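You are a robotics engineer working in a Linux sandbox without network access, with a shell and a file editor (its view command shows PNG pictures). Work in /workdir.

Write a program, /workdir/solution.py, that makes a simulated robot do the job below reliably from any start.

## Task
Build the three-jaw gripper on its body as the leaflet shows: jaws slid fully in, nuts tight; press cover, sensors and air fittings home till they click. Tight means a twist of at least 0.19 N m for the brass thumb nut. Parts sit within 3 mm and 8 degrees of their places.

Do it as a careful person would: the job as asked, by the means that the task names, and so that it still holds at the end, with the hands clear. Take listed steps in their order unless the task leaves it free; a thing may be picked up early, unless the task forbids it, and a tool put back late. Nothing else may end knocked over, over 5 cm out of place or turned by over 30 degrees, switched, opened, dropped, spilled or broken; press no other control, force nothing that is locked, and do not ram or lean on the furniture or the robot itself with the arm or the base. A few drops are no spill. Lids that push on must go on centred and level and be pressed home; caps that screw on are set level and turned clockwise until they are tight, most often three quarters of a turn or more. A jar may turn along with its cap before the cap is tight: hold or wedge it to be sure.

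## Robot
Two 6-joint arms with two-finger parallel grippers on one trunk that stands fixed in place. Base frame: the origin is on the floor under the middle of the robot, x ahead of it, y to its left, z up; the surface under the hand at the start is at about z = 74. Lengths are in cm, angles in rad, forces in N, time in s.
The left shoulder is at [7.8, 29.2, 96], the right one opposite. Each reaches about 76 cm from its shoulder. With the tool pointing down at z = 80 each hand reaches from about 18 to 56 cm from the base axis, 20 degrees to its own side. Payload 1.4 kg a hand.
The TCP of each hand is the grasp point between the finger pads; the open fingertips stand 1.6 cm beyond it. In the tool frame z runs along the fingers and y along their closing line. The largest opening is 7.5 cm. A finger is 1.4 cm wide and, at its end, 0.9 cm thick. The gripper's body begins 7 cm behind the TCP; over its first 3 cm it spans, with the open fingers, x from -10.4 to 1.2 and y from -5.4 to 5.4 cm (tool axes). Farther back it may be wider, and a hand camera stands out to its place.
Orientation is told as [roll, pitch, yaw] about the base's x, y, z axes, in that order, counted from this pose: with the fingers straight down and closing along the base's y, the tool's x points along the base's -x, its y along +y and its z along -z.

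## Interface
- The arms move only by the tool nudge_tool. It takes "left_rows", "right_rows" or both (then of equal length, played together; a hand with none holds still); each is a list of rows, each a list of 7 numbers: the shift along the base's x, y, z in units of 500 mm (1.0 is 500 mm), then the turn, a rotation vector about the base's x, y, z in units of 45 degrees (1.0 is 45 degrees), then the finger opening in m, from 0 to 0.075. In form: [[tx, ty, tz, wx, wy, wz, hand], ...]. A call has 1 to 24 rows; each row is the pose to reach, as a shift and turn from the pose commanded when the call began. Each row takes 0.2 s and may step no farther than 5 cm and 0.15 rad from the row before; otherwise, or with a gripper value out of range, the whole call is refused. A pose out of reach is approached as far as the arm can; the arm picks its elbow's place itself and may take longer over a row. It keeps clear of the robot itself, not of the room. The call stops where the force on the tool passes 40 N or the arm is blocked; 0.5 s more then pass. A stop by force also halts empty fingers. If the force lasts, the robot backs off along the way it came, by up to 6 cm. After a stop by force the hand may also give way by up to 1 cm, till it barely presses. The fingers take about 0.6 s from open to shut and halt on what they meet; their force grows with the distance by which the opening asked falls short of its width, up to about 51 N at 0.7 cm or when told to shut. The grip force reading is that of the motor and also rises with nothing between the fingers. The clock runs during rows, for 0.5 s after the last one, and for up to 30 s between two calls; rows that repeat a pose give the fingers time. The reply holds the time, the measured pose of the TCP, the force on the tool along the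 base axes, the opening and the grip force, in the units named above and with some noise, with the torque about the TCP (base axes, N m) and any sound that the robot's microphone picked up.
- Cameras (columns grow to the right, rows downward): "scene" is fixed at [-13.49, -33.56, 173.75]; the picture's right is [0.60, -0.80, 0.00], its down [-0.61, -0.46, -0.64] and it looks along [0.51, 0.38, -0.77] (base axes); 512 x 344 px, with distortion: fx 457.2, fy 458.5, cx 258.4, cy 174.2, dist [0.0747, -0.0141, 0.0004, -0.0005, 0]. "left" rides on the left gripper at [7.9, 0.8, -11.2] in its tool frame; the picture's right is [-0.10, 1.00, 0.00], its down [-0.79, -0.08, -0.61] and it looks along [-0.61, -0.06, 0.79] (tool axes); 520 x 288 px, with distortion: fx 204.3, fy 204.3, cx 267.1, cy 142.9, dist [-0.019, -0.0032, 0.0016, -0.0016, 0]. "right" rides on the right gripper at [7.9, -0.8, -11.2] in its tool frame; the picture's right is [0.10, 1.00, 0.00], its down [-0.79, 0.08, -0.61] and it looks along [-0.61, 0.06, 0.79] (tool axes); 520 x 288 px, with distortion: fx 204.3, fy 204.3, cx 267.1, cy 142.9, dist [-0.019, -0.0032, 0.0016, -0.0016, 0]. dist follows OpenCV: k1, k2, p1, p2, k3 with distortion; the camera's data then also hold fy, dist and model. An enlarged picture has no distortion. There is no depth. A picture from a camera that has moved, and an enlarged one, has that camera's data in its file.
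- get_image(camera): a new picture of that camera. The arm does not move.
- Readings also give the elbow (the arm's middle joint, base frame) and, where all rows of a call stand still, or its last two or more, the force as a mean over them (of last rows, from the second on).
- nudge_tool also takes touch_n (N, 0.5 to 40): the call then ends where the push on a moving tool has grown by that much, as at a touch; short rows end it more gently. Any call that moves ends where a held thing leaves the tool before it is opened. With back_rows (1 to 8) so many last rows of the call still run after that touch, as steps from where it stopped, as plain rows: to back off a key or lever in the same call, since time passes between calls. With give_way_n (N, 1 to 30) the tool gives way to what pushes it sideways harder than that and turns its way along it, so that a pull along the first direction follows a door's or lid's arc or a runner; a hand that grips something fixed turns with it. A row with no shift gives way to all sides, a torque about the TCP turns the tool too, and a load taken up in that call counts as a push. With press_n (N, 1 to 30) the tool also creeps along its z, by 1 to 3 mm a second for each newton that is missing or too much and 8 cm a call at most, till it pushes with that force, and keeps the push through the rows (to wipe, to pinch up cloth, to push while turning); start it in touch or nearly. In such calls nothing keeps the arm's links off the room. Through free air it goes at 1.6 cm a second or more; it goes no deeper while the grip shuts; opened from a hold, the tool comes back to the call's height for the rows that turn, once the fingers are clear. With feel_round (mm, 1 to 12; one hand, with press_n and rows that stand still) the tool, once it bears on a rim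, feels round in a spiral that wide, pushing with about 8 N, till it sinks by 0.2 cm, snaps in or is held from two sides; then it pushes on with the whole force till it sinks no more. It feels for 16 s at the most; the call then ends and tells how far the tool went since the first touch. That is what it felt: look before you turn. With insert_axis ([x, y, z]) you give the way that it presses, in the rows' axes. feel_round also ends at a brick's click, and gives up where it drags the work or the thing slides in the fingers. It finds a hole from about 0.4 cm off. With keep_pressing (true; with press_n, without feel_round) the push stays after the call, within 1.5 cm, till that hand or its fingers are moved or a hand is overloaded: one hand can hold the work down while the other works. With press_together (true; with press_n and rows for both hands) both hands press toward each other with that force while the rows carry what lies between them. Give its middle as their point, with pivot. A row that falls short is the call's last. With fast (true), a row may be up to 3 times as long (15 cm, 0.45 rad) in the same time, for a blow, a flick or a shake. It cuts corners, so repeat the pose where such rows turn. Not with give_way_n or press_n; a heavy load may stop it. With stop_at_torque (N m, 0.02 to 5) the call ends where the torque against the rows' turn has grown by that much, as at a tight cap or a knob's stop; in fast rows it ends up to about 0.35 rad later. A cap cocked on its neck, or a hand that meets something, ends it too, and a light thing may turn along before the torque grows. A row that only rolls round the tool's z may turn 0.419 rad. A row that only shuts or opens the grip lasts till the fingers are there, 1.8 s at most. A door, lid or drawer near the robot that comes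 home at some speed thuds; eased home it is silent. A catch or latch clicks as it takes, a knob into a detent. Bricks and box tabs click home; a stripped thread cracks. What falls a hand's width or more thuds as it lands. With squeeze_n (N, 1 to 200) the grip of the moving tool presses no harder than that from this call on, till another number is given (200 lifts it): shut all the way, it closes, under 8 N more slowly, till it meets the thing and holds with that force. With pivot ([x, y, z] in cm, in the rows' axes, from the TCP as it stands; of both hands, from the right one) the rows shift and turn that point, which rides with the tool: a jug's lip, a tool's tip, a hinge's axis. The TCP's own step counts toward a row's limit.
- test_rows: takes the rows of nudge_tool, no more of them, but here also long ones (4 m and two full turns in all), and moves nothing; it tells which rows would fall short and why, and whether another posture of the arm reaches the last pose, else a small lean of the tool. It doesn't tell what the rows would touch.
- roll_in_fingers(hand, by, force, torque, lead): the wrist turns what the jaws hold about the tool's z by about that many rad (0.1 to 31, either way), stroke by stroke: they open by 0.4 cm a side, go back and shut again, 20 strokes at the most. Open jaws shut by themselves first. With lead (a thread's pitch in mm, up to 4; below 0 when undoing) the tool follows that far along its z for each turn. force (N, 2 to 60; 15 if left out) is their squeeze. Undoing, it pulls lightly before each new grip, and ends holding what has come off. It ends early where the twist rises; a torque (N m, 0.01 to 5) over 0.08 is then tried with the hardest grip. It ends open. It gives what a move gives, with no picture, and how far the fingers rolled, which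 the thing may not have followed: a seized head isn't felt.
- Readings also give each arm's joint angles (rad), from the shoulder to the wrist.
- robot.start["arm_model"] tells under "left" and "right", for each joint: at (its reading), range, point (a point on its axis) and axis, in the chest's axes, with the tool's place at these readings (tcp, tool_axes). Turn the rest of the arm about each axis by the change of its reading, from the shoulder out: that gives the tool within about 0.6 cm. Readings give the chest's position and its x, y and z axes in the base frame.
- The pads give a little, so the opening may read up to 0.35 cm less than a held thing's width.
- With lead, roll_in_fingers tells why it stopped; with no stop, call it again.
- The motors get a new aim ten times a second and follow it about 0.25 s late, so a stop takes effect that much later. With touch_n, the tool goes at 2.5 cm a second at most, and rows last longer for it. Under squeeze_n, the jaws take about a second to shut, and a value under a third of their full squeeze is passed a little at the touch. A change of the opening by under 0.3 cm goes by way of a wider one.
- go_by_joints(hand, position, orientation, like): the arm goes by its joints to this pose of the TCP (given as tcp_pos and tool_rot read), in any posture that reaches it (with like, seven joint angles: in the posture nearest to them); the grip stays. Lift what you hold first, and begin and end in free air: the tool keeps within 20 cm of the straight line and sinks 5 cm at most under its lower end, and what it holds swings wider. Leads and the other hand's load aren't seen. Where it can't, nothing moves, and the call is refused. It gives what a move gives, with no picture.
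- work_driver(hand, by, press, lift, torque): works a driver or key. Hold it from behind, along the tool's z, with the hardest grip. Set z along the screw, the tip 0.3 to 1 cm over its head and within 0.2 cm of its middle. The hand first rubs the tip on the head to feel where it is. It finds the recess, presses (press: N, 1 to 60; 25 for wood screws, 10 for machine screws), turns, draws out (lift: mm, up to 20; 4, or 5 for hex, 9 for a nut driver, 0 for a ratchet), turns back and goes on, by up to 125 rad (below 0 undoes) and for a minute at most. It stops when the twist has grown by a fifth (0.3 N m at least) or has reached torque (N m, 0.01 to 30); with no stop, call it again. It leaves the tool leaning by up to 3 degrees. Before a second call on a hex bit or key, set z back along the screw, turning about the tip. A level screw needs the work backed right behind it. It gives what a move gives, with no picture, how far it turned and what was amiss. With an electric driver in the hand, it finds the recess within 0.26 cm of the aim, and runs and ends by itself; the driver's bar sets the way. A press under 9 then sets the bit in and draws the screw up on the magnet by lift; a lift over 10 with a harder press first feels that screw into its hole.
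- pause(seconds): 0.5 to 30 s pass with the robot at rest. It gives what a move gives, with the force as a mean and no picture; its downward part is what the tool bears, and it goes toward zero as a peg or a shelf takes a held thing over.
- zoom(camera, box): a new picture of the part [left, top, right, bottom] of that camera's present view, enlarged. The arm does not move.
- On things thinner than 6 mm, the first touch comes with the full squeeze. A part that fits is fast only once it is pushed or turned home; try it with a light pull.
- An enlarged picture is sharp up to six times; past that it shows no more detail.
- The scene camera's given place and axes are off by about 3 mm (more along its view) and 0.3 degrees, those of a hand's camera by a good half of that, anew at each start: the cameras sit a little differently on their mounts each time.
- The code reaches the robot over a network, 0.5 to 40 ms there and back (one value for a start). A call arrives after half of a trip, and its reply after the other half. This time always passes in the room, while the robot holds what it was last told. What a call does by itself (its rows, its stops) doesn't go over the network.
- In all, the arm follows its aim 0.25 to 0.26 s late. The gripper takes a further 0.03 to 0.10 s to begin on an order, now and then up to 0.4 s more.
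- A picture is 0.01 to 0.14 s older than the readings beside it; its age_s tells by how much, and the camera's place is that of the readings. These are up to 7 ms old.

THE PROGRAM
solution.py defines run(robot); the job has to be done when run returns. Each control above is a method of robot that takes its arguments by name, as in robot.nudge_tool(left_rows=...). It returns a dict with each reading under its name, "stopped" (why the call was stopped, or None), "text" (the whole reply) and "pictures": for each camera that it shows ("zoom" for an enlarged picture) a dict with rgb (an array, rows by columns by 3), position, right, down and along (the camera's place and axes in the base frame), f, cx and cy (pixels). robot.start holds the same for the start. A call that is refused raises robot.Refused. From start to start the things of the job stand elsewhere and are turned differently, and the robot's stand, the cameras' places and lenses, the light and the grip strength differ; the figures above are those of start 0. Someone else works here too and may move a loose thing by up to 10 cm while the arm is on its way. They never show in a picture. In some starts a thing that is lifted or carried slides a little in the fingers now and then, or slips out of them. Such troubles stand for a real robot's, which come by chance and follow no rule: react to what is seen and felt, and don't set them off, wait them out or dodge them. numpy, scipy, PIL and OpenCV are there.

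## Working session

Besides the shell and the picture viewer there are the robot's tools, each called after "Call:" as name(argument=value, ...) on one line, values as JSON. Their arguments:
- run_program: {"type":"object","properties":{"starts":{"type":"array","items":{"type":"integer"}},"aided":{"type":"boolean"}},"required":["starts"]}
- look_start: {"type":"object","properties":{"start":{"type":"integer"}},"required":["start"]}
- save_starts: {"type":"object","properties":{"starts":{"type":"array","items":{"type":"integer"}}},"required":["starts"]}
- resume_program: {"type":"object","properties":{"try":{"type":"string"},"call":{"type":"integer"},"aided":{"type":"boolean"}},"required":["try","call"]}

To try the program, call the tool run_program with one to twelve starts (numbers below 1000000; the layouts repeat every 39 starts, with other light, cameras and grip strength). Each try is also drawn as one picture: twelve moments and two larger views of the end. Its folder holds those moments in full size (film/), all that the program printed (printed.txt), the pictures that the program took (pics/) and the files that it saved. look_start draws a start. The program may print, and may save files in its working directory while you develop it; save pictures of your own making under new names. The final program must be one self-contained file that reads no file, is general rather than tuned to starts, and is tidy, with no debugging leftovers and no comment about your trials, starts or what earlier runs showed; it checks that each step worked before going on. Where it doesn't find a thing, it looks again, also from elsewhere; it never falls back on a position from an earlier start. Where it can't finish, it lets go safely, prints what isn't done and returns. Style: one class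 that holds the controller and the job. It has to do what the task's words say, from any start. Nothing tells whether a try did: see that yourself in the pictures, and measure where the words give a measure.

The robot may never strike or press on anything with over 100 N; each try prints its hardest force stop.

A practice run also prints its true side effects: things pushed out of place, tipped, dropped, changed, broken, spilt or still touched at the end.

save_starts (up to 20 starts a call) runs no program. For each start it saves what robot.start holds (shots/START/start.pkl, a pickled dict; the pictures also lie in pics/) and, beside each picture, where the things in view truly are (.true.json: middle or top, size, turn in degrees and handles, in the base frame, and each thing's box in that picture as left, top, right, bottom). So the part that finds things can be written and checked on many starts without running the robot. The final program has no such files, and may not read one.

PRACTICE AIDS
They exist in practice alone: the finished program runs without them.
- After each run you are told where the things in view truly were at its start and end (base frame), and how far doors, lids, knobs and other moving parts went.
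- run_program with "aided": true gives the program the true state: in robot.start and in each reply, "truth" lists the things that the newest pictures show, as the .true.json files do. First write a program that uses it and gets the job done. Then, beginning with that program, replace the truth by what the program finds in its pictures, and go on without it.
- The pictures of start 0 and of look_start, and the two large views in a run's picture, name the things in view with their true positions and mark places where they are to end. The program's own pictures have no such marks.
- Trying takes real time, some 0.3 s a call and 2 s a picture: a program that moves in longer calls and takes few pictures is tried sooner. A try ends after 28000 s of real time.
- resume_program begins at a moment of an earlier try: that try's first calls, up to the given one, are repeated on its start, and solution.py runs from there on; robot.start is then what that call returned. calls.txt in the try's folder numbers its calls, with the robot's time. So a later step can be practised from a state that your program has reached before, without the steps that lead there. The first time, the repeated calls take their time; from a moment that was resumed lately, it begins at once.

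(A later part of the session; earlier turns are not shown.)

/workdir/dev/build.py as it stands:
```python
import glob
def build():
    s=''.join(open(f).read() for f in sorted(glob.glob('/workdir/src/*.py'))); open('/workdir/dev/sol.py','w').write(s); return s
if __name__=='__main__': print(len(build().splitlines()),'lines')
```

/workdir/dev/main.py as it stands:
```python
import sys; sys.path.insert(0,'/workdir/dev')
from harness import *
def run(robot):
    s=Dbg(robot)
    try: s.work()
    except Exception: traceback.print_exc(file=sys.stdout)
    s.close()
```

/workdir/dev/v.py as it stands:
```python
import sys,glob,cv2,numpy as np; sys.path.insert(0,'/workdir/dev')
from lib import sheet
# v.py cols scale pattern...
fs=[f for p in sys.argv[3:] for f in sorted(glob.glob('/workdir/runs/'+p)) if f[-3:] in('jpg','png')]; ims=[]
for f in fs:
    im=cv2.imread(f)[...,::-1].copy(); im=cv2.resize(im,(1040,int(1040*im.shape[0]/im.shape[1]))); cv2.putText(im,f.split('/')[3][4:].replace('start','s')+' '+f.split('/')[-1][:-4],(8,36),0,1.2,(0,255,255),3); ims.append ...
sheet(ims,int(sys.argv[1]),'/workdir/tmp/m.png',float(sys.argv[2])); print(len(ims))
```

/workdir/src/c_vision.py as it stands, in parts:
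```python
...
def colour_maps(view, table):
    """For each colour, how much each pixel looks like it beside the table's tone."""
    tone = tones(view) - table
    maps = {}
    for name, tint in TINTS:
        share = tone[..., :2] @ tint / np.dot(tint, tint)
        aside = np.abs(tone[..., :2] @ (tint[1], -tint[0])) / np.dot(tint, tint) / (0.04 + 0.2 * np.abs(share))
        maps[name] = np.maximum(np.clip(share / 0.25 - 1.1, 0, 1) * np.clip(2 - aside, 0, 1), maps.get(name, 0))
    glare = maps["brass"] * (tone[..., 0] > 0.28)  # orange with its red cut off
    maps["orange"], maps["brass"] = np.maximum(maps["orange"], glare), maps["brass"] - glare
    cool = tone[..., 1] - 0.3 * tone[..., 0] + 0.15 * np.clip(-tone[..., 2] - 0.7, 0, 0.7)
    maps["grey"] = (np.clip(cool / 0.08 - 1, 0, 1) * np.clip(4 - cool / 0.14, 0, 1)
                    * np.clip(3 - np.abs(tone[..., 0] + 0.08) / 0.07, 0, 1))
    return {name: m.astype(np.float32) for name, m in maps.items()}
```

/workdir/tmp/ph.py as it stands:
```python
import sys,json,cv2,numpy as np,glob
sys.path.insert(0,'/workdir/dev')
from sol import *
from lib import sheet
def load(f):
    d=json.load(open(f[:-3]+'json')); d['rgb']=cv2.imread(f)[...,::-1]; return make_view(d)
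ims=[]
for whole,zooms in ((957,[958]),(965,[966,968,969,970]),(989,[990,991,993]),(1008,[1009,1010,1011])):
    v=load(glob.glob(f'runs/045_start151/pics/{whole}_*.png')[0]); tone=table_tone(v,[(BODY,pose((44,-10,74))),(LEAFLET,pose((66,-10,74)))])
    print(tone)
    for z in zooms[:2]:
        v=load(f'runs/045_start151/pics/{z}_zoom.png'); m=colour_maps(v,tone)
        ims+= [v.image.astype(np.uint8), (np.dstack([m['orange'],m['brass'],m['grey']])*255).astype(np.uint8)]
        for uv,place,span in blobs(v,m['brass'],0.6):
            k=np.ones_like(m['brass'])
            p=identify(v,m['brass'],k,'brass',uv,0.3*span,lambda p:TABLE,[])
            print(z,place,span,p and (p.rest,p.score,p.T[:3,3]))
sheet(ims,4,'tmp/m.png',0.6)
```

```bash
cd /workdir; sed -i 's/(tone\[..., 0\] > 0.28)/(tone[..., 0] > 0.28) * (tone[..., 2] > -0.7)/' src/c_vision.py; python3 dev/build.py; python3 tmp/gl.py; python3 tmp/ph.py | grep -v "^\["; grep -n glare src/c_vision.py
```

```text
2084 lines
nut 350
   043_start136/v/027_inspect [1.   0.95 1.   0.95]
   038_start75/v/268_inspect [0.98 0.95 0.98 0.95]
   043_start142/v/156_inspect [0.99 0.97 0.99 0.97]
   041_start92/v/022_inspect [0.98 0.96 0.98 0.96]
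   040_start92/v/022_inspect [0.98 0.97 0.98 0.97]
   039_start90/v/036_inspect [0.96 0.95 0.96 0.95]
   043_start141/v/021_inspect [0.99 0.98 0.99 0.98]
sensor 211
   038_start74/v/384_inspect [0.93 0.98 0.3  0.  ]
   043_start147/v/257_inspect [0.93 0.96 0.37 0.  ]
   043_start142/v/466_inspect [0.91 0.94 0.44 0.  ]
   038_start74/v/400_inspect [0.95 0.98 0.22 0.  ]
   043_start140/v/030_inspect [0.95 0.97 0.22 0.  ]
   043_start142/v/452_inspect [0.95 0.97 0.31 0.  ]
   038_start74/v/382_inspect [0.97 0.99 0.13 0.  ]
[('038_start55/v/055_inspect', 0.09), ('039_start87/v/052_inspect', 0.09), ('039_start89/v/040_inspect', 0.08), ('043_start136/v/026_inspect', 0.07), ('040_start53/v/020_inspect', 0.06), ('043_start134/v/203_inspect', 0.06)]
246:    glare = maps["brass"] * (tone[..., 0] > 0.28) * (tone[..., 2] > -0.7)  # orange with its red cut off
247:    maps["orange"], maps["brass"] = np.maximum(maps["orange"], glare), maps["brass"] - glare
```

```bash
cd /workdir; python3 dev/build.py; timeout 500 python3 dev/offline.py 0 2>&1 | tail -3 | cut -c1-400; cp dev/main.py solution.py
```

```text
2084 lines
0: body 49,5 n=16 RIN ROOM-nutl1.7/30* l1.4/24 PIS l1.4/12 JAW l0.6/18 l0.8/18 l1.1/30 COV l2.0/12 BLO l0.9/12 l1.2/24 l5.0/24* r1.5/18 SLE l0.7/18 r0.8/24 r1.3/36 NUT l0.7/18 (40|18) r0.8/24 (29|24) r1.4/36 (26|18) FIT ? ? SEN l0.5/18 ? [3s]
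```

Call:
run_program(starts=[154,127,156,157,160,162,164,165,167,168,177,182])

```text
start 154: the program ran to its end; ended at 1843 s after 1168 calls; force stops 0; side effects: none; picture: runs/046_start154/film.png
truly, at the start (base frame, cm): red buffer ring middle [57.3, 21.1, 74.6], turned 42.0 degrees; steel piston middle [43.3, 26.5, 75.7], turned 2.0 degrees; dark steel jaw middle [59.7, 28.3, 76.9], turned -118.0 degrees; blue stepped block middle [32.5, 44.2, 75.1], turned 173.0 degrees; green grip sleeve middle [27.8, -16.5, 75.1], turned 45.0 degrees; dark steel jaw middle [26.6, 8.1, 76.9], turned 29.0 degrees; blue stepped block middle [41.2, 34.0, 75.1], turned -158.0 degrees; green grip sleeve middle [31.2, -3.2, 75.1], turned -117.0 degrees; dark steel jaw middle [36.4, 24.5, 76.9], turned 46.0 degrees; blue stepped block middle [40.6, 39.5, 75.1], turned -36.0 degrees; green grip sleeve middle [32.6, 1.3, 75.1], turned -110.0 degrees; black round cover middle [59.1, 36.3, 74.7], turned -84.0 degrees; brass thumb nut middle [40.8, -5.6, 74.7], turned 59.0 degrees; brass thumb nut middle [43.1, -17.3, 74.7], turned 15.0 degrees; brass thumb nut middle [57.8, -13.9, 74.7], turned -22.0 degrees; orange sensor middle [37.6, -25.2, 76.7], turned 144.0 degrees
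truly, at the end (base frame, cm): dark steel jaw middle [47.2, 10.0, 81.1], turned -1.0 degrees; green grip sleeve middle [47.9, 10.0, 82.2], turned 92.0 degrees; dark steel jaw middle [42.3, 7.1, 81.1], turned -120.0 degrees; blue stepped block middle [41.7, 6.1, 80.8], turned -120.0 degrees; green grip sleeve middle [41.9, 6.6, 82.2], turned 45.0 degrees; blue stepped block middle [48.4, 10.0, 80.8], turned 1.0 degrees; black round cover middle [44.0, 10.0, 80.4], turned 32.0 degrees; brass thumb nut middle [42.0, 13.4, 84.0], turned 46.0 degrees; brass thumb nut middle [42.0, 6.5, 84.0], turned 105.0 degrees; brass thumb nut middle [47.9, 10.0, 84.0], turned 37.0 degrees; orange sensor middle [36.0, 6.1, 78.6], turned -53.0 degrees; orange sensor middle [36.0, 13.9, 78.6], turned 111.0 degrees; blue air fitting middle [36.0, 11.3, 77.9], turned -41.0 degrees; blue air fitting middle [36.0, 8.7, 77.9], turned -40.0 degrees
The gripper is built.
real 3801 cpu 385

start 127: the program ran to its end; ended at 2550 s after 1617 calls; force stops 0; side effects: none; picture: runs/046_start127/film.png
truly, at the start (base frame, cm): red buffer ring middle [34.7, 22.3, 74.6], turned -161.0 degrees; steel piston middle [43.0, 11.3, 75.7], turned 155.0 degrees; dark steel jaw middle [35.4, 11.8, 76.9], turned 72.0 degrees; blue stepped block middle [47.4, 25.8, 75.1], turned -26.0 degrees; green grip sleeve middle [36.8, -23.6, 75.1], turned 7.0 degrees; dark steel jaw middle [49.7, 11.0, 76.9], turned -75.0 degrees; blue stepped block middle [55.8, 9.8, 75.1], turned 159.0 degrees; green grip sleeve middle [35.3, -6.8, 75.1], turned 29.0 degrees; dark steel jaw middle [72.0, 38.1, 76.9], turned -9.0 degrees; blue stepped block middle [65.1, 0.7, 75.1], turned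 123.0 degrees; green grip sleeve middle [33.9, -43.0, 75.1], turned 65.0 degrees; black round cover middle [66.9, 19.4, 74.7], turned -167.0 degrees; brass thumb nut middle [69.1, -35.4, 74.7], turned 15.0 degrees; brass thumb nut middle [42.6, -38.7, 74.7], turned 123.0 degrees; brass thumb nut middle [51.4, -18.0, 74.7], turned 78.0 degrees; orange sensor middle [45.9, -29.5, 76.7], turned 133.0 degrees
truly, at the end (base frame, cm): dark steel jaw middle [52.3, -2.1, 81.1], turned 119.0 degrees; blue stepped block middle [58.5, -5.0, 80.8], turned -1.0 degrees; green grip sleeve middle [58.0, -5.0, 82.2], turned 88.0 degrees; blue stepped block middle [51.8, -1.1, 80.8], turned 119.0 degrees; green grip sleeve middle [52.0, -8.4, 82.2], turned 119.0 degrees; blue stepped block middle [51.8, -8.9, 80.8], turned -119.0 degrees; green grip sleeve middle [52.1, -1.6, 82.2], turned 61.0 degrees; black round cover middle [54.0, -5.0, 80.4], turned -137.0 degrees; brass thumb nut middle [57.9, -5.0, 84.0], turned 16.0 degrees; brass thumb nut middle [52.0, -8.4, 84.0], turned -142.0 degrees; brass thumb nut middle [52.0, -1.6, 84.0], turned 43.0 degrees; orange sensor middle [46.0, -8.9, 78.6], turned -58.0 degrees; orange sensor middle [46.0, -1.1, 78.6], turned 9.0 degrees; blue air fitting middle [46.0, -6.3, 77.9], turned 108.0 degrees; blue air fitting middle [46.0, -3.7, 77.9], turned -29.0 degrees
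Trouble: the jaw cannot be gripped as planned.
Trouble: the fingers did not close on the jaw.
Trouble: the left arm was stopped: stopped in row 2 (left hand): the arm was blocked (hand on something outside); the commanded pose is now the measured one.
Trouble: the left arm does not get through.
Trouble: the nut has been moved.
The gripper is built.
real 4593 cpu 457

start 156: the program ran to its end; ended at 2051 s after 1311 calls; force stops 0; side effects: none; picture: runs/046_start156/film.png
truly, at the start (base frame, cm): red buffer ring middle [58.5, 28.4, 74.6], turned -101.0 degrees; steel piston middle [35.3, 23.2, 75.7], turned 26.0 degrees; dark steel jaw middle [33.5, 4.8, 76.9], turned 9.0 degrees; blue stepped block middle [41.1, 31.8, 75.1], turned -107.0 degrees; green grip sleeve middle [32.7, -6.3, 75.1], turned -115.0 degrees; dark steel jaw middle [33.7, 32.7, 76.9], turned -55.0 degrees; blue stepped block middle [49.9, 41.9, 75.1], turned -15.0 degrees; green grip sleeve middle [35.8, -27.7, 75.1], turned 23.0 degrees; dark steel jaw middle [29.9, 44.5, 76.9], turned -159.0 degrees; blue stepped block middle [59.4, 46.5, 75.1], turned -83.0 degrees; green grip sleeve middle [41.3, -15.2, 75.1], turned -4.0 degrees; black round cover middle [52.6, 17.4, 74.7], turned 134.0 degrees; brass thumb nut middle [42.0, -10.6, 74.7], turned -97.0 degrees; brass thumb nut middle [61.5, -11.6, 74.7], turned -50.0 degrees; brass thumb nut middle [59.9, 3.9, 74.7], turned 31.0 degrees; orange sensor middle [28.1, -4.7, 76.7], turned -118.0 degrees
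truly, at the end (base frame, cm): blue stepped block middle [46.8, 8.8, 80.8], turned 120.0 degrees; green grip sleeve middle [47.0, 8.4, 82.2], turned -132.0 degrees; dark steel jaw middle [52.3, 5.0, 81.1], turned -1.0 degrees; blue stepped block middle [53.5, 4.9, 80.8], turned -2.0 degrees; green grip sleeve middle [53.0, 5.0, 82.2], turned 121.0 degrees; dark steel jaw middle [47.4, 2.2, 81.1], turned -121.0 degrees; blue stepped block middle [46.8, 1.2, 80.8], turned -120.0 degrees; green grip sleeve middle [47.0, 1.6, 82.2], turned -44.0 degrees; black round cover middle [49.0, 5.0, 80.4], turned 150.0 degrees; brass thumb nut middle [47.0, 1.6, 84.0], turned -137.0 degrees; brass thumb nut middle [53.0, 5.0, 84.0], turned -59.0 degrees; brass thumb nut middle [47.0, 8.4, 84.0], turned 14.0 degrees; orange sensor middle [41.0, 8.9, 78.6], turned -103.0 degrees; orange sensor middle [40.9, 1.1, 78.6], turned 128.0 degrees; blue air fitting middle [41.0, 3.7, 77.9], turned 11.0 degrees; blue air fitting middle [41.0, 6.3, 77.9], turned 153.0 degrees
The gripper is built.
real 4158 cpu 389

start 157: the program ran to its end; ended at 1922 s after 1259 calls; force stops 0; side effects: none; picture: runs/046_start157/film.png
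truly, at the start (base frame, cm): red buffer ring middle [58.3, 19.6, 74.6], turned -140.0 degrees; steel piston middle [50.5, 24.5, 75.7], turned 130.0 degrees; dark steel jaw middle [29.3, 8.3, 76.9], turned 146.0 degrees; blue stepped block middle [24.8, 24.6, 75.1], turned 124.0 degrees; green grip sleeve middle [42.3, -21.4, 75.1], turned 3.0 degrees; dark steel jaw middle [58.0, 43.8, 76.9], turned -170.0 degrees; blue stepped block middle [55.0, 33.0, 75.1], turned -63.0 degrees; green grip sleeve middle [42.3, -3.2, 75.1], turned -73.0 degrees; dark steel jaw middle [25.6, 55.6, 76.9], turned 112.0 degrees; blue stepped block middle [42.6, 29.5, 75.1], turned -13.0 degrees; green grip sleeve middle [42.7, -31.7, 75.1], turned 11.0 degrees; black round cover middle [27.0, 17.6, 74.7], turned -27.0 degrees; brass thumb nut middle [44.6, -11.4, 74.7], turned -13.0 degrees; brass thumb nut middle [66.9, -14.1, 74.7], turned 59.0 degrees; brass thumb nut middle [27.7, -27.8, 74.7], turned 167.0 degrees; orange sensor middle [30.4, -12.1, 76.7], turned 120.0 degrees
truly, at the end (base frame, cm): dark steel jaw middle [42.3, 7.1, 81.1], turned -121.0 degrees; blue stepped block middle [41.8, 13.8, 80.8], turned 119.0 degrees; green grip sleeve middle [42.0, 6.5, 82.2], turned -32.0 degrees; dark steel jaw middle [47.3, 10.0, 81.1], turned -1.0 degrees; blue stepped block middle [48.4, 10.0, 80.8], turned -2.0 degrees; green grip sleeve middle [42.0, 13.3, 82.2], turned -90.0 degrees; dark steel jaw middle [42.4, 12.8, 81.1], turned 119.0 degrees; blue stepped block middle [41.7, 6.1, 80.8], turned -121.0 degrees; green grip sleeve middle [47.9, 10.0, 82.2], turned -19.0 degrees; black round cover middle [44.0, 9.9, 80.4], turned 93.0 degrees; brass thumb nut middle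 [42.0, 6.5, 84.0], turned 37.0 degrees; brass thumb nut middle [42.1, 13.4, 84.0], turned 60.0 degrees; brass thumb nut middle [47.9, 10.0, 84.0], turned -159.0 degrees; orange sensor middle [36.0, 6.1, 78.6], turned 100.0 degrees; orange sensor middle [36.0, 13.9, 78.6], turned 60.0 degrees
Trouble: the ring cannot be gripped again.
The gripper is built.
real 4148 cpu 439

start 160: the program ran to its end; ended at 1834 s after 1178 calls; force stops 0; side effects: none; picture: runs/046_start160/film.png
truly, at the start (base frame, cm): red buffer ring middle [28.6, 53.9, 74.6], turned 124.0 degrees; steel piston middle [40.0, 26.4, 75.7], turned -149.0 degrees; dark steel jaw middle [45.2, 44.0, 76.9], turned 40.0 degrees; blue stepped block middle [45.3, 54.4, 75.1], turned -16.0 degrees; green grip sleeve middle [29.2, -6.5, 75.1], turned -177.0 degrees; dark steel jaw middle [37.1, 32.9, 76.9], turned -148.0 degrees; blue stepped block middle [47.3, 25.2, 75.1], turned 81.0 degrees; green grip sleeve middle [21.4, 9.3, 75.1], turned 29.0 degrees; dark steel jaw middle [34.8, 46.4, 76.9], turned -144.0 degrees; blue stepped block middle [56.1, 42.2, 75.1], turned -165.0 degrees; green grip sleeve middle [20.2, -2.2, 75.1], turned 128.0 degrees; black round cover middle [54.0, 31.6, 74.7], turned 65.0 degrees; brass thumb nut middle [36.3, -4.5, 74.7], turned 128.0 degrees; brass thumb nut middle [31.0, -23.7, 74.7], turned 60.0 degrees; brass thumb nut middle [48.9, -5.0, 74.7], turned 63.0 degrees; orange sensor middle [22.8, 24.3, 76.7], turned -3.0 degrees
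truly, at the end (base frame, cm): dark steel jaw middle [37.3, 7.1, 81.1], turned -121.0 degrees; blue stepped block middle [43.4, 10.0, 80.8], turned -1.0 degrees; green grip sleeve middle [43.0, 10.0, 82.2], turned -104.0 degrees; dark steel jaw middle [37.4, 12.8, 81.1], turned 119.0 degrees; blue stepped block middle [36.7, 6.1, 80.8], turned -122.0 degrees; green grip sleeve middle [37.0, 6.5, 82.2], turned 127.0 degrees; dark steel jaw middle [42.3, 10.0, 81.1], turned -1.0 degrees; blue stepped block middle [36.8, 13.8, 80.8], turned 120.0 degrees; green grip sleeve middle [37.0, 13.4, 82.2], turned -1.0 degrees; black round cover middle [39.0, 9.9, 80.4], turned 118.0 degrees; brass thumb nut middle [43.0, 10.0, 84.0], turned 128.0 degrees; brass thumb nut middle [37.0, 6.5, 84.0], turned 162.0 degrees; brass thumb nut middle [37.1, 13.4, 84.0], turned 88.0 degrees; orange sensor middle [31.0, 13.9, 78.6], turned -18.0 degrees; orange sensor middle [31.0, 6.1, 78.6], turned 53.0 degrees; blue air fitting middle [31.0, 8.7, 77.9], turned -174.0 degrees
The gripper is built.
real 3891 cpu 358

start 162: the program ran to its end; ended at 2168 s after 1396 calls; force stops 0; side effects: none; picture: runs/046_start162/film.png
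truly, at the start (base frame, cm): red buffer ring middle [46.7, -4.2, 74.6], turned -137.0 degrees; steel piston middle [41.0, 31.2, 75.7], turned 65.0 degrees; dark steel jaw middle [32.1, 43.7, 76.9], turned -150.0 degrees; blue stepped block middle [48.4, 19.0, 75.1], turned -21.0 degrees; green grip sleeve middle [33.4, 12.5, 75.1], turned 117.0 degrees; dark steel jaw middle [60.4, 22.5, 76.9], turned -4.0 degrees; blue stepped block middle [42.6, 38.1, 75.1], turned 62.0 degrees; green grip sleeve middle [64.6, -19.3, 75.1], turned 76.0 degrees; dark steel jaw middle [60.3, 7.3, 76.9], turned 77.0 degrees; blue stepped block middle [30.9, 28.2, 75.1], turned -19.0 degrees; green grip sleeve middle [44.2, -21.9, 75.1], turned -161.0 degrees; black round cover middle [55.9, 38.2, 74.7], turned -75.0 degrees; brass thumb nut middle [66.2, -10.1, 74.7], turned -81.0 degrees; brass thumb nut middle [30.1, 6.9, 74.7], turned -32.0 degrees; brass thumb nut middle [35.3, -5.9, 74.7], turned 179.0 degrees; orange sensor middle [47.9, -16.4, 76.7], turned 20.0 degrees
truly, at the end (base frame, cm): dark steel jaw middle [47.4, 7.8, 81.1], turned 119.0 degrees; blue stepped block middle [53.4, 5.0, 80.8], turned 0.0 degrees; green grip sleeve middle [47.0, 8.4, 82.2], turned 178.0 degrees; dark steel jaw middle [47.3, 2.1, 81.1], turned -121.0 degrees; blue stepped block middle [46.8, 8.9, 80.8], turned 121.0 degrees; green grip sleeve middle [52.9, 5.0, 82.2], turned 93.0 degrees; dark steel jaw middle [52.2, 5.0, 81.1], turned -1.0 degrees; blue stepped block middle [46.7, 1.1, 80.8], turned -120.0 degrees; green grip sleeve middle [47.0, 1.6, 82.2], turned -175.0 degrees; black round cover middle [48.9, 5.0, 80.4], turned -85.0 degrees; brass thumb nut middle [52.9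, 5.0, 84.0], turned -47.0 degrees; brass thumb nut middle [47.0, 8.4, 84.0], turned 26.0 degrees; brass thumb nut middle [47.0, 1.5, 84.0], turned 172.0 degrees; orange sensor middle [41.0, 8.9, 78.6], turned 52.0 degrees; orange sensor middle [41.0, 1.1, 78.6], turned -180.0 degrees; blue air fitting middle [41.0, 3.7, 78.0], turned -64.0 degrees
The gripper is built.
real 4295 cpu 443

start 164: the program ran to its end; ended at 2013 s after 1264 calls; force stops 0; side effects: none; picture: runs/046_start164/film.png
truly, at the start (base frame, cm): red buffer ring middle [40.2, 35.7, 74.6], turned 169.0 degrees; steel piston middle [40.9, 28.2, 75.7], turned 58.0 degrees; dark steel jaw middle [31.6, 23.7, 76.9], turned 147.0 degrees; blue stepped block middle [26.9, 30.9, 75.1], turned -60.0 degrees; green grip sleeve middle [31.1, -31.1, 75.1], turned -94.0 degrees; dark steel jaw middle [25.1, -0.5, 76.9], turned -46.0 degrees; blue stepped block middle [37.7, 21.3, 75.1], turned -31.0 degrees; green grip sleeve middle [41.6, -40.0, 75.1], turned 5.0 degrees; dark steel jaw middle [28.2, 6.9, 76.9], turned -89.0 degrees; blue stepped block middle [46.4, 35.2, 75.1], turned 159.0 degrees; green grip sleeve middle [58.3, -37.9, 75.1], turned 45.0 degrees; black round cover middle [38.3, 12.0, 74.7], turned 96.0 degrees; brass thumb nut middle [40.4, -23.7, 74.7], turned -114.0 degrees; brass thumb nut middle [60.3, -26.7, 74.7], turned -111.0 degrees; brass thumb nut middle [38.1, -17.7, 74.7], turned 102.0 degrees; orange sensor middle [30.1, -6.1, 76.7], turned 99.0 degrees
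truly, at the end (base frame, cm): dark steel jaw middle [47.2, -5.0, 81.1], turned -1.0 degrees; blue stepped block middle [41.7, -8.9, 80.8], turned -121.0 degrees; green grip sleeve middle [42.0, -1.5, 82.2], turned -89.0 degrees; dark steel jaw middle [42.3, -2.1, 81.1], turned 119.0 degrees; blue stepped block middle [48.4, -5.0, 80.8], turned -1.0 degrees; green grip sleeve middle [42.0, -8.4, 82.2], turned 173.0 degrees; dark steel jaw middle [42.4, -7.8, 81.1], turned -121.0 degrees; blue stepped block middle [41.8, -1.1, 80.8], turned 119.0 degrees; green grip sleeve middle [47.9, -5.0, 82.2], turned 73.0 degrees; black round cover middle [43.9, -5.0, 80.4], turned 68.0 degrees; brass thumb nut middle [42.0, -1.5, 84.0], turned 167.0 degrees; brass thumb nut middle [47.9, -5.0, 84.0], turned -118.0 degrees; brass thumb nut middle [42.0, -8.4, 84.0], turned -151.0 degrees; orange sensor middle [36.0, -1.1, 78.6], turned 69.0 degrees; orange sensor middle [36.0, -8.9, 78.6], turned 143.0 degrees; blue air fitting middle [36.0, -6.3, 77.9], turned 1.0 degrees
Trouble: the jaw does not enter its slot.
The gripper is built.
real 4124 cpu 424

start 165: the program ran to its end; ended at 1906 s after 1251 calls; force stops 0; side effects: none; picture: runs/046_start165/film.png
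truly, at the start (base frame, cm): red buffer ring middle [43.1, 31.2, 74.6], turned 87.0 degrees; steel piston middle [52.2, 33.1, 75.7], turned -154.0 degrees; dark steel jaw middle [51.2, 44.7, 76.9], turned 145.0 degrees; blue stepped block middle [24.4, 51.7, 75.1], turned -7.0 degrees; green grip sleeve middle [57.5, -0.5, 75.1], turned 120.0 degrees; dark steel jaw middle [27.3, 18.8, 76.9], turned -34.0 degrees; blue stepped block middle [31.7, 25.4, 75.1], turned -81.0 degrees; green grip sleeve middle [31.9, -6.8, 75.1], turned 75.0 degrees; dark steel jaw middle [43.5, 48.1, 76.9], turned 30.0 degrees; blue stepped block middle [59.6, 53.6, 75.1], turned 178.0 degrees; green grip sleeve middle [25.7, 7.8, 75.1], turned 111.0 degrees; black round cover middle [35.6, 39.7, 74.7], turned 129.0 degrees; brass thumb nut middle [40.1, -22.5, 74.7], turned -129.0 degrees; brass thumb nut middle [42.7, -15.4, 74.7], turned 53.0 degrees; brass thumb nut middle [36.9, -12.0, 74.7], turned -42.0 degrees; orange sensor middle [43.3, 25.5, 76.7], turned 77.0 degrees
truly, at the end (base frame, cm): blue stepped block middle [48.4, 10.0, 80.8], turned 0.0 degrees; green grip sleeve middle [47.9, 10.0, 82.2], turned 138.0 degrees; dark steel jaw middle [47.2, 10.0, 81.1], turned -1.0 degrees; blue stepped block middle [41.7, 6.2, 80.8], turned -121.0 degrees; green grip sleeve middle [42.0, 13.4, 82.2], turned 118.0 degrees; dark steel jaw middle [42.3, 7.1, 81.1], turned -121.0 degrees; blue stepped block middle [41.8, 13.9, 80.8], turned 119.0 degrees; green grip sleeve middle [42.0, 6.6, 82.2], turned 44.0 degrees; black round cover middle [44.0, 10.0, 80.4], turned -159.0 degrees; brass thumb nut middle [42.0, 6.5, 84.0], turned 174.0 degrees; brass thumb nut middle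 [47.9, 10.0, 84.0], turned 15.0 degrees; brass thumb nut middle [42.0, 13.4, 84.0], turned -81.0 degrees; orange sensor middle [36.0, 6.1, 78.6], turned 71.0 degrees; orange sensor middle [36.0, 13.9, 78.6], turned -11.0 degrees; blue air fitting middle [36.0, 11.3, 77.9], turned -11.0 degrees; blue air fitting middle [36.0, 8.7, 77.9], turned -148.0 degrees
Trouble: the block does not go in.
The gripper is built.
real 4016 cpu 389

start 167: the program ran to its end; ended at 1920 s after 1213 calls; force stops 0; side effects: none; picture: runs/046_start167/film.png
truly, at the start (base frame, cm): red buffer ring middle [37.3, 49.9, 74.6], turned -38.0 degrees; steel piston middle [40.8, -10.2, 75.7], turned 76.0 degrees; dark steel jaw middle [37.1, 27.6, 76.9], turned -87.0 degrees; blue stepped block middle [40.8, 14.9, 75.1], turned 97.0 degrees; green grip sleeve middle [58.3, 6.6, 75.1], turned 175.0 degrees; dark steel jaw middle [48.6, 42.7, 76.9], turned -129.0 degrees; blue stepped block middle [24.7, 48.1, 75.1], turned 27.0 degrees; green grip sleeve middle [42.9, -16.6, 75.1], turned -33.0 degrees; dark steel jaw middle [39.2, 20.3, 76.9], turned -158.0 degrees; blue stepped block middle [58.3, 43.4, 75.1], turned -23.0 degrees; green grip sleeve middle [29.0, -9.6, 75.1], turned 55.0 degrees; black round cover middle [57.5, 33.8, 74.7], turned 21.0 degrees; brass thumb nut middle [50.8, 16.3, 74.7], turned -118.0 degrees; brass thumb nut middle [33.7, -19.7, 74.7], turned 96.0 degrees; brass thumb nut middle [58.9, 12.7, 74.7], turned 147.0 degrees; orange sensor middle [27.3, 13.8, 76.7], turned -117.0 degrees
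truly, at the end (base frame, cm): dark steel jaw middle [47.2, 5.0, 81.1], turned -1.0 degrees; green grip sleeve middle [47.9, 5.0, 82.2], turned -127.0 degrees; blue stepped block middle [41.8, 1.1, 80.8], turned -120.0 degrees; green grip sleeve middle [42.0, 1.6, 82.2], turned 88.0 degrees; dark steel jaw middle [42.3, 2.1, 81.1], turned -121.0 degrees; blue stepped block middle [48.4, 5.0, 80.8], turned 0.0 degrees; black round cover middle [44.0, 5.0, 80.4], turned 7.0 degrees; brass thumb nut middle [42.0, 8.4, 84.0], turned -106.0 degrees; brass thumb nut middle [47.9, 5.0, 84.0], turned 79.0 degrees; brass thumb nut middle [42.0, 1.5, 84.0], turned 102.0 degrees; blue air fitting middle [36.0, 3.7, 78.0], turned -67.0 degrees; blue air fitting middle [36.0, 6.3, 78.0], turned -48.0 degrees
Trouble: the block cannot be gripped as planned.
The gripper is built.
real 3948 cpu 391

start 168: the program ran to its end; ended at 2025 s after 1321 calls; force stops 0; side effects: none; picture: runs/046_start168/film.png
truly, at the start (base frame, cm): red buffer ring middle [35.5, 21.6, 74.6], turned 115.0 degrees; steel piston middle [38.9, 12.9, 75.7], turned 12.0 degrees; dark steel jaw middle [26.2, 7.2, 76.9], turned -152.0 degrees; blue stepped block middle [48.8, 32.1, 75.1], turned 33.0 degrees; green grip sleeve middle [42.3, -34.7, 75.1], turned 52.0 degrees; dark steel jaw middle [35.0, 47.5, 76.9], turned -175.0 degrees; blue stepped block middle [53.6, 12.6, 75.1], turned -51.0 degrees; green grip sleeve middle [63.9, -35.9, 75.1], turned 7.0 degrees; dark steel jaw middle [55.4, -0.7, 76.9], turned 147.0 degrees; blue stepped block middle [33.1, 34.1, 75.1], turned -12.0 degrees; green grip sleeve middle [54.5, -11.6, 75.1], turned -166.0 degrees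; black round cover middle [23.5, -5.1, 74.7], turned 3.0 degrees; brass thumb nut middle [29.7, -36.6, 74.7], turned 12.0 degrees; brass thumb nut middle [38.0, -14.5, 74.7], turned 146.0 degrees; brass thumb nut middle [23.5, -24.8, 74.7], turned -152.0 degrees; orange sensor middle [42.4, -15.0, 76.7], turned -63.0 degrees
truly, at the end (base frame, cm): dark steel jaw middle [42.4, -2.8, 81.1], turned -121.0 degrees; blue stepped block middle [48.4, 0.0, 80.8], turned -2.0 degrees; green grip sleeve middle [42.0, -3.5, 82.2], turned 30.0 degrees; dark steel jaw middle [42.3, 2.9, 81.1], turned 119.0 degrees; blue stepped block middle [41.8, 3.9, 80.8], turned 120.0 degrees; green grip sleeve middle [47.9, 0.0, 82.2], turned 28.0 degrees; dark steel jaw middle [47.2, 0.0, 81.1], turned -1.0 degrees; blue stepped block middle [41.7, -3.8, 80.8], turned -122.0 degrees; green grip sleeve middle [42.0, 3.5, 82.2], turned -118.0 degrees; black round cover middle [44.0, 0.0, 80.4], turned -86.0 degrees; brass thumb nut middle [42.0, -3.4, 84.0], turned -61.0 degrees; brass thumb nut middle [47.9, 0.0, 84.0], turned 177.0 degrees; brass thumb nut middle [42.0, 3.5, 84.0], turned -102.0 degrees; orange sensor middle [36.0, -3.9, 78.6], turned -69.0 degrees; orange sensor middle [36.0, 3.9, 78.6], turned -140.0 degrees; blue air fitting middle [36.0, 1.3, 77.9], turned 43.0 degrees
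Trouble: the robot's stand is in the way to the cover.
The gripper is built.
real 4066 cpu 410

start 177: the program ran to its end; ended at 1871 s after 1175 calls; force stops 0; side effects: none; picture: runs/046_start177/film.png
truly, at the start (base frame, cm): red buffer ring middle [21.6, -12.3, 74.6], turned 12.0 degrees; steel piston middle [39.9, 6.7, 75.7], turned -7.0 degrees; dark steel jaw middle [43.0, 17.1, 76.9], turned -97.0 degrees; blue stepped block middle [36.5, 12.5, 75.1], turned 91.0 degrees; green grip sleeve middle [47.3, 0.7, 75.1], turned -28.0 degrees; dark steel jaw middle [50.2, 8.4, 76.9], turned 148.0 degrees; blue stepped block middle [23.0, 3.7, 75.1], turned -51.0 degrees; green grip sleeve middle [21.8, -4.5, 75.1], turned 45.0 degrees; dark steel jaw middle [33.3, -0.6, 76.9], turned -115.0 degrees; blue stepped block middle [28.4, 8.1, 75.1], turned -117.0 degrees; green grip sleeve middle [31.4, -27.5, 75.1], turned 101.0 degrees; black round cover middle [48.7, -8.1, 74.7], turned -14.0 degrees; brass thumb nut middle [56.3, -33.8, 74.7], turned -152.0 degrees; brass thumb nut middle [23.4, -19.5, 74.7], turned -143.0 degrees; brass thumb nut middle [33.8, -19.1, 74.7], turned -115.0 degrees; orange sensor middle [50.1, -51.5, 76.7], turned -38.0 degrees
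truly, at the end (base frame, cm): dark steel jaw middle [37.4, -12.8, 81.1], turned -120.0 degrees; blue stepped block middle [36.8, -6.1, 80.8], turned 120.0 degrees; green grip sleeve middle [42.9, -10.0, 82.2], turned -46.0 degrees; dark steel jaw middle [42.2, -10.0, 81.1], turned -1.0 degrees; blue stepped block middle [43.4, -10.0, 80.8], turned -1.0 degrees; green grip sleeve middle [37.0, -6.5, 82.2], turned -71.0 degrees; dark steel jaw middle [37.3, -7.1, 81.1], turned 119.0 degrees; blue stepped block middle [36.8, -13.8, 80.8], turned -120.0 degrees; green grip sleeve middle [37.0, -13.4, 82.2], turned -149.0 degrees; black round cover middle [39.0, -10.0, 80.4], turned 12.0 degrees; brass thumb nut middle [37.0, -6.5, 84.0], turned -172.0 degrees; brass thumb nut middle [42.9, -10.0, 84.0], turned 93.0 degrees; brass thumb nut middle [37.0, -13.4, 84.0], turned -2.0 degrees; orange sensor middle [31.0, -6.1, 78.6], turned 83.0 degrees; orange sensor middle [31.0, -13.9, 78.6], turned -74.0 degrees; blue air fitting middle [31.0, -8.7, 77.9], turned 46.0 degrees
Trouble: the block is held so that it cannot be put in.
The gripper is built.
real 3800 cpu 379

start 182: the program ran to its end; ended at 2481 s after 1607 calls; force stops 0; side effects: none; picture: runs/046_start182/film.png
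truly, at the start (base frame, cm): red buffer ring middle [54.0, 12.4, 74.6], turned -142.0 degrees; steel piston middle [45.6, 8.4, 75.7], turned -61.0 degrees; dark steel jaw middle [52.3, 4.3, 76.9], turned -14.0 degrees; blue stepped block middle [67.9, 4.4, 75.1], turned -40.0 degrees; green grip sleeve middle [41.5, -34.0, 75.1], turned 175.0 degrees; dark steel jaw middle [43.1, 16.9, 76.9], turned -120.0 degrees; blue stepped block middle [55.0, 33.7, 75.1], turned -133.0 degrees; green grip sleeve middle [50.5, -44.4, 75.1], turned -86.0 degrees; dark steel jaw middle [68.2, -4.0, 76.9], turned 157.0 degrees; blue stepped block middle [37.4, 19.3, 75.1], turned 126.0 degrees; green grip sleeve middle [44.6, -41.6, 75.1], turned 66.0 degrees; black round cover middle [37.3, -8.5, 74.7], turned -102.0 degrees; brass thumb nut middle [44.7, -30.0, 74.7], turned -172.0 degrees; brass thumb nut middle [66.2, -21.3, 74.7], turned 104.0 degrees; brass thumb nut middle [71.3, -25.5, 74.7], turned -175.0 degrees; orange sensor middle [37.9, -35.8, 76.7], turned -116.0 degrees
truly, at the end (base frame, cm): dark steel jaw middle [52.3, -12.9, 81.1], turned -120.0 degrees; blue stepped block middle [58.4, -10.0, 80.8], turned 1.0 degrees; green grip sleeve middle [57.9, -10.0, 82.2], turned -93.0 degrees; dark steel jaw middle [52.4, -7.2, 81.1], turned 119.0 degrees; blue stepped block middle [51.8, -13.9, 80.8], turned -120.0 degrees; green grip sleeve middle [52.0, -6.6, 82.2], turned -45.0 degrees; dark steel jaw middle [57.2, -10.0, 81.1], turned 0.0 degrees; blue stepped block middle [51.8, -6.2, 80.8], turned 120.0 degrees; green grip sleeve middle [52.0, -13.4, 82.2], turned 60.0 degrees; black round cover middle [54.0, -10.0, 80.4], turned -88.0 degrees; brass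 thumb nut middle [52.0, -13.5, 84.0], turned -98.0 degrees; brass thumb nut middle [52.0, -6.6, 84.0], turned 117.0 degrees; brass thumb nut middle [57.9, -10.0, 84.0], turned -147.0 degrees; orange sensor middle [46.0, -13.9, 78.7], turned -97.0 degrees; orange sensor middle [46.0, -6.1, 78.6], turned -125.0 degrees; blue air fitting middle [46.0, -11.3, 77.9], turned -95.0 degrees
Trouble: the fingers did not close on the piston.
Trouble: the jaw cannot be gripped as planned.
Trouble: the jaw cannot be gripped as planned.
Trouble: the block does not go in.
Trouble: the body is not seen well.
Trouble: the body is not seen well.
The gripper is built.
real 4590 cpu 473
```

```bash
cd /workdir; cp tmp/release_045.py solution.py; cat dev/lg.sh; for s in 165 182; do echo == $s; n=$(grep -n "TROUBLE the block does not" runs/046_start$s/log.txt | head -1 | cut -d: -f1); sed -n "$((n-75)),$((n))p" runs/046_start$s/log.txt | grep -v "probe\|reach" | cut -c1-170; done
```

```text
#!/bin/bash
# lg.sh run [from-line]
cut -c1-${W:-170} /workdir/runs/$1/log.txt | sed 's/np.float64//g; s/^\[\([0-9]*\) [0-9]*s\]/\1/; s/v\///' | grep -v -e _scan -e 'inspect \[\]' | tail -n +${2:-1}
== 165
[304 355s] dip (0, 0) [-0.    -0.     0.024  0.081 -0.802]
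[306 356s] HEARD snap
[306 356s] press 4 [-0.005 -0.001 -0.029]
[310 360s] v/136_body 0.671 [-0.064 -0.046  0.03   0.003 -0.002  0.002]
[310 360s] v/137_done cover 0.781 [ 0.015 -0.016  0.084 -0.005  0.001  0.   ]
[310 360s] STEP DONE cover
[310 360s] plan block (np.float64(1.0342755963612527), 'left', array([23.579, 51.816, 73.965]), array([42.201,  6.648, 79.674]))
[315 367s] v/138_inspect []
[315 367s] v/139_scan 12
[316 367s] by edges block 0.032
[316 367s] v/140_inspect []
[320 372s] v/141_inspect [('block', 0, 0.71)]
[320 372s] v/142_scan 13
[321 372s] v/143_inspect [('block', 0, 0.69)]
[326 380s] v/144_between 0.79 [ 0.039 -0.332  0.066] [-0.01  -0.018  0.003]
[329 384s] v/145_between 0.611 [0.003 0.026 0.06 ] [ 0.001 -0.004 -0.006]
[330 386s] gripped block left 2.09 2.2 pitch 10.706
[332 387s] v/146_held 0.617 0.639 [ 0.071 -0.026 -0.037 -0.001  0.005 -0.003] [-0.136 -0.026  1.127]
[332 387s] bring 0.488 [42.201  6.648 79.674]
[335 393s] v/147_held 0.578 0.611 [ 0.238  0.011 -0.281 -0.002  0.007 -0.001] [-0.316 -0.015  1.448]
[336 393s] v/148_body 0.754 [-0.046 -0.105 -0.031 -0.005  0.002 -0.001]
[336 393s] v/149_stack 0.708 [ 0.156  0.007 -0.    -0.002 -0.    -0.005]
[338 398s] v/150_held 0.592 0.609 [-0.003 -0.024 -0.    -0.     0.002  0.001] [-0.313 -0.039  1.448]
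[339 398s] v/151_body 0.732 [ 0.078 -0.    -0.006  0.001 -0.005  0.   ]
[339 398s] v/152_stack 0.823 [ 0.134  0.021  0.002  0.     0.    -0.006]
[340 403s] dip (0, 0) [-0.    -0.     0.096 -0.084 -0.385]
[342 406s] dip (0, 0) [-0.    -0.    -0.118  0.056 -0.424]
[344 410s] dip (0, 0) [-0.    -0.     0.088 -0.063 -0.395]
[346 414s] dip (0, 0) [ 0.184  0.002  0.018  0.073 -0.406]
[348 417s] dip (0.15, 0) [ 0.19   0.004 -0.065  0.012 -0.393]
[350 421s] dip (-0.15, 0) [ 0.183  0.003 -0.074  0.011 -0.407]
[353 423s] v/153_held 0.578 0.599 [-0.014  0.012  0.008 -0.    -0.001 -0.018] [-0.301 -0.026  1.437]
[354 423s] v/154_body 0.736 [ 0.002 -0.054  0.047 -0.006  0.     0.001]
[354 423s] v/155_stack 0.769 [ 0.181  0.019 -0.001  0.001 -0.001 -0.003]
[356 428s] v/156_held 0.598 0.614 [ 0.016 -0.017 -0.012  0.    -0.001  0.017] [-0.314 -0.044  1.452]
[357 428s] v/157_body 0.728 [ 0.056 -0.029  0.006  0.001 -0.003  0.001]
[357 428s] v/158_stack 0.763 [ 0.016 -0.035  0.002 -0.     0.     0.002]
[358 433s] dip (0, 0) [-0.    -0.     0.144 -0.066 -0.406]
[360 436s] dip (0, 0) [-0.    -0.    -0.137 -0.039 -0.427]
[362 440s] dip (0, 0) [-0.    -0.     0.043 -0.038 -0.419]
[364 444s] dip (0, 0.13) [ 0.197  0.003  0.043  0.05  -0.435]
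[366 447s] dip (0, -0.13) [ 0.206  0.003  0.028 -0.003 -0.407]
[368 451s] dip (0.28, 0) [ 0.19   0.002  0.005  0.015 -0.438]
[371 453s] v/159_held 0.597 0.605 [-0.023  0.017  0.018 -0.001  0.    -0.018] [-0.295 -0.027  1.43 ]
[372 453s] v/160_body 0.741 [ 0.082  0.047  0.039  0.001 -0.006  0.002]
[372 453s] v/161_stack 0.779 [ 0.342 -0.019 -0.001 -0.001  0.     0.006]
[374 458s] v/162_held 0.598 0.649 [ 0.003  0.001 -0.001 -0.001  0.001  0.002] [-0.298 -0.026  1.432]
[375 458s] v/163_body 0.725 [ 0.058 -0.061 -0.008 -0.006  0.     0.001]
[375 458s] v/164_stack 0.748 [ 0.205 -0.018 -0.003 -0.     0.     0.003]
[376 462s] dip (0, 0) [-0.    -0.     0.042 -0.115 -0.433]
[378 466s] dip (0, 0) [-0.    -0.    -0.148  0.06  -0.381]
[380 470s] dip (0, 0) [-0.    -0.     0.085 -0.006 -0.423]
[382 473s] dip (0.14, 0.14) [ 0.2    0.007 -0.029 -0.039 -0.425]
[384 477s] dip (0.14, -0.14) [ 0.2    0.006  0.027 -0.031 -0.423]
[386 481s] dip (-0.28, 0) [ 0.199  0.006  0.007  0.013 -0.411]
[390 484s] TROUBLE the block does not go in
== 182
[491 672s] v/184_scan 11
[492 672s] v/185_inspect [('block', 0, 0.72)]
[497 678s] v/186_between 0.628 [ 0.426 -0.34  -0.265] [ 0.011 -0.024 -0.002]
[502 688s] v/187_between 0.382 [0.085 0.077 0.195] [ 0.    -0.003 -0.018]
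[503 690s] gripped block left 2.09 2.2 pitch 46.769
[505 691s] v/188_held 0.615 0.601 [ 0.167 -0.046  0.069 -0.001 -0.004  0.019] [-0.072 -0.046  1.024]
[505 691s] bring 0.318 [35.51 -8.   74.  ]
[508 698s] v/189_scan 10
[510 703s] set down [ 0.012 -0.131  0.014] [-1.4  1.4  4.2]
[511 704s] set down [ 0.106 -0.144  0.004] [-2.   4.1  5.1]
[514 707s] plan block (np.float64(1.5740018552950445), 'right', array([35.51, -8.  , 74.  ]), array([ 57.851, -10.083,  79.674]))
[521 718s] v/190_inspect []
[521 718s] v/191_scan 11
[522 718s] v/192_inspect [('block', 0, 0.66)]
[526 723s] v/193_between 0.611 [ 0.35  -0.098 -0.192] [-0.    -0.019  0.008]
[529 727s] v/194_between 0.504 [-0.032  0.112  0.092] [0.002 0.003 0.017]
[530 729s] gripped block right 2.07 2.2 pitch 29.132
[532 730s] v/195_held 0.525 0.529 [ 0.057  0.009 -0.006  0.002  0.007  0.005] [-0.004  0.009  1.069]
[532 730s] bring 0.75 [ 57.851 -10.083  79.674]
[535 735s] v/196_held 0.59 0.587 [-0.023  0.01   0.012 -0.     0.002 -0.003] [0.01  0.018 1.048]
[536 735s] v/197_body 0.736 [ 0.094 -0.217 -0.029  0.006  0.013  0.003]
[536 735s] v/198_stack 0.707 [-0.065  0.01   0.003  0.001  0.001  0.003]
[538 739s] v/199_held 0.522 0.526 [-0.034 -0.     0.017 -0.001  0.001  0.002] [0.031 0.018 1.016]
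[539 739s] v/200_body 0.539 [ 0.197 -0.174 -0.066  0.003  0.008  0.002]
[539 739s] v/201_stack 0.814 [-0.063  0.007  0.001  0.001 -0.     0.002]
[540 743s] dip (0, 0) [-0.     0.     0.096  0.044 -0.111]
[541 745s] dip (0, 0) [-0.     0.     0.178  0.016 -0.097]
[542 748s] dip (0, 0) [-0.     0.     0.063  0.027 -0.106]
[544 752s] dip (0, 0) [ 0.032 -0.001  0.086  0.057 -0.117]
[545 754s] dip (0, 0) [ 0.032 -0.001  0.307 -0.035 -0.116]
[546 757s] dip (0, 0) [ 0.032 -0.001  0.082  0.111 -0.123]
[547 759s] dip (0.15, 0) [ 0.052 -0.001 -0.375 -0.057 -0.102]
[548 762s] dip (0.15, 0) [ 0.052 -0.001  0.285 -0.019 -0.186]
[549 764s] dip (0.15, 0) [ 0.052 -0.001 -0.055  0.116 -0.138]
[550 767s] dip (-0.15, 0) [ 0.071 -0.002  0.144  0.007 -0.137]
[551 770s] dip (-0.15, 0) [ 0.071 -0.002  0.053 -0.046 -0.127]
[554 772s] v/202_held 0.553 0.527 [ 0.008  0.039 -0.002 -0.     0.001 -0.024] [0.025 0.057 1.022]
[555 772s] v/203_body 0.609 [ 0.219 -0.179 -0.057  0.004  0.008  0.002]
[555 772s] v/204_stack 0.765 [0.116 0.024 0.006 0.    0.    0.   ]
[557 776s] v/205_held 0.538 0.533 [-0.032 -0.035  0.012 -0.001  0.001  0.019] [0.046 0.022 0.996]
[558 776s] v/206_body 0.615 [ 0.124 -0.086 -0.059  0.003  0.006  0.004]
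[558 776s] v/207_stack 0.739 [ 0.113  0.024  0.005  0.    -0.     0.004]
[559 780s] dip (0, 0) [-0.     0.     0.201  0.034 -0.155]
[560 782s] dip (0, 0) [-0.     0.     0.276  0.034 -0.157]
[561 784s] dip (0, 0) [-0.     0.     0.186  0.045 -0.102]
[562 787s] dip (0, 0.13) [ 0.027 -0.001 -0.027 -0.073 -0.126]
[564 791s] dip (0, -0.13) [ 0.056 -0.001  0.164  0.024 -0.159]
[565 793s] dip (0, -0.13) [ 0.056 -0.001 -0.093  0.057 -0.168]
[566 796s] dip (0, -0.13) [ 0.056 -0.001 -0.063 -0.108 -0.133]
[567 798s] dip (0.28, 0) [ 0.064 -0.001 -0.14   0.147 -0.161]
[568 801s] dip (0.28, 0) [ 0.064 -0.001 -0.078 -0.115 -0.131]
[569 804s] dip (0.28, 0) [ 0.064 -0.001  0.127  0.149 -0.151]
[571 805s] v/208_held 0.548 0.515 [ 0.03   0.028 -0.011 -0.001 -0.001 -0.021] [0.026 0.05  1.02 ]
[572 805s] v/209_body 0.621 [ 0.085  0.066 -0.046  0.005  0.007  0.006]
[572 805s] v/210_stack 0.723 [ 0.336  0.03   0.005 -0.     0.     0.   ]
[574 809s] v/211_held 0.544 0.554 [ 0.004  0.004 -0.001 -0.001 -0.     0.001] [0.023 0.054 1.023]
[575 809s] v/212_body 0.599 [ 0.153 -0.085 -0.027  0.004  0.006  0.003]
[575 809s] v/213_stack 0.789 [ 0.423  0.028  0.003  0.     0.    -0.001]
[576 813s] dip (0, 0) [-0.    -0.     0.253 -0.059 -0.186]
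[577 816s] dip (0, 0) [-0.    -0.     0.262  0.221 -0.178]
[578 818s] dip (0, 0) [-0.    -0.     0.108 -0.019 -0.225]
[579 821s] dip (0.14, 0.14) [ 0.176  0.    -0.268  0.082 -0.141]
[580 823s] dip (0.14, 0.14) [ 0.176  0.     0.065 -0.058 -0.162]
[582 827s] dip (0.14, -0.14) [ 0.099  0.001  0.072  0.045 -0.164]
[584 830s] dip (-0.28, 0) [ 0.102 -0.     0.036 -0.037 -0.154]
[588 834s] TROUBLE the block does not go in
```

```bash
cd /workdir; W=120 dev/lg.sh 046_start165 | awk '$1>=340 && $1<=440' | grep -v "reach\|_held\|_body" | tail -n +1 | grep "probe\|^4\|^39" | cut -c1-130; python3 dev/v.py 3 0.42 '046_start165/v/14[5-7]_*' '046_start165/v/15[0-2]_*'
```

```text
341 probe [-0.083 -0.067 -0.434]
343 probe [-0.096  0.057 -0.444]
345 probe [ 0.022 -0.054 -0.425]
347 probe [ 0.183  0.078 -0.451]
349 probe [ 0.195  0.028 -0.435]
351 probe [-0.002  0.023 -0.427]
359 probe [ 0.059 -0.088 -0.457]
361 probe [-0.056 -0.039 -0.436]
363 probe [-0.076 -0.009 -0.449]
365 probe [ 0.178  0.183 -0.466]
367 probe [ 0.224 -0.148 -0.447]
369 probe [ 0.447  0.02  -0.468]
377 probe [ 0.064 -0.111 -0.462]
379 probe [-0.082  0.068 -0.45 ]
381 probe [-0.037  0.001 -0.419]
383 probe [ 0.301  0.121 -0.455]
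385 probe [ 0.312 -0.146 -0.45 ]
387 probe [-0.033  0.011 -0.439]
390 TROUBLE the block does not go in
390 bring 0.247 [45.51 36.   74.  ]
395 set down [-0.198 -0.055 -0.361] [-1.7 -1.1  1.8]
396 set down [-0.08  -0.031 -0.458] [-1.  -0.1  4.4]
397 set down [-0.068 -0.051 -0.477] [-1.8 -0.8  5.6]
400 plan block ((0.9200672438569516), 'left', array([45.51, 36.  , 74.  ]), array([47.954,  9.986, 79.6
405 167_inspect [('block', 0, 0.71)]
409 168_between 0.681 [-0.014 -0.144  0.007] [-0.007 -0.011 -0.008]
412 169_between 0.59 [ 0.051 -0.038  0.059] [ 0.001 -0.001 -0.002]
413 gripped block left 2.06 2.2 pitch 11.537
415 bring 0.438 [47.954  9.986 79.674]
419 173_stack 0.887 [ 0.021  0.066  0.003  0.002  0.001 -0.002]
422 176_stack 0.948 [-0.047  0.079  0.002  0.002 -0.    -0.006]
423 dip (0, 0) [-0.    -0.    -0.022 -0.039 -0.209]
424 probe [ 0.048  0.144 -0.209]
425 dip (0, 0) [ 0.076  0.002 -0.012  0.146 -0.21 ]
426 dip (0, 0) [ 0.076  0.002  0.174 -0.169 -0.548]
427 probe [ 0.216 -0.089 -1.339]
428 lower [0.289 0.034 0.942]
429 lower [ 0.314 -0.075 -0.028]
433 178_stack 0.865 [ 0.019  0.02   0.002 -0.001  0.    -0.   ]
433 179_done block 0.866 [ 0.125 -0.014 -0.178 -0.004  0.028  0.011]
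433 plan block ((1.1297768716536196), 'left', array([31.712, 25.978, 73.722]), array([42.201,  6.648, 7
6
```

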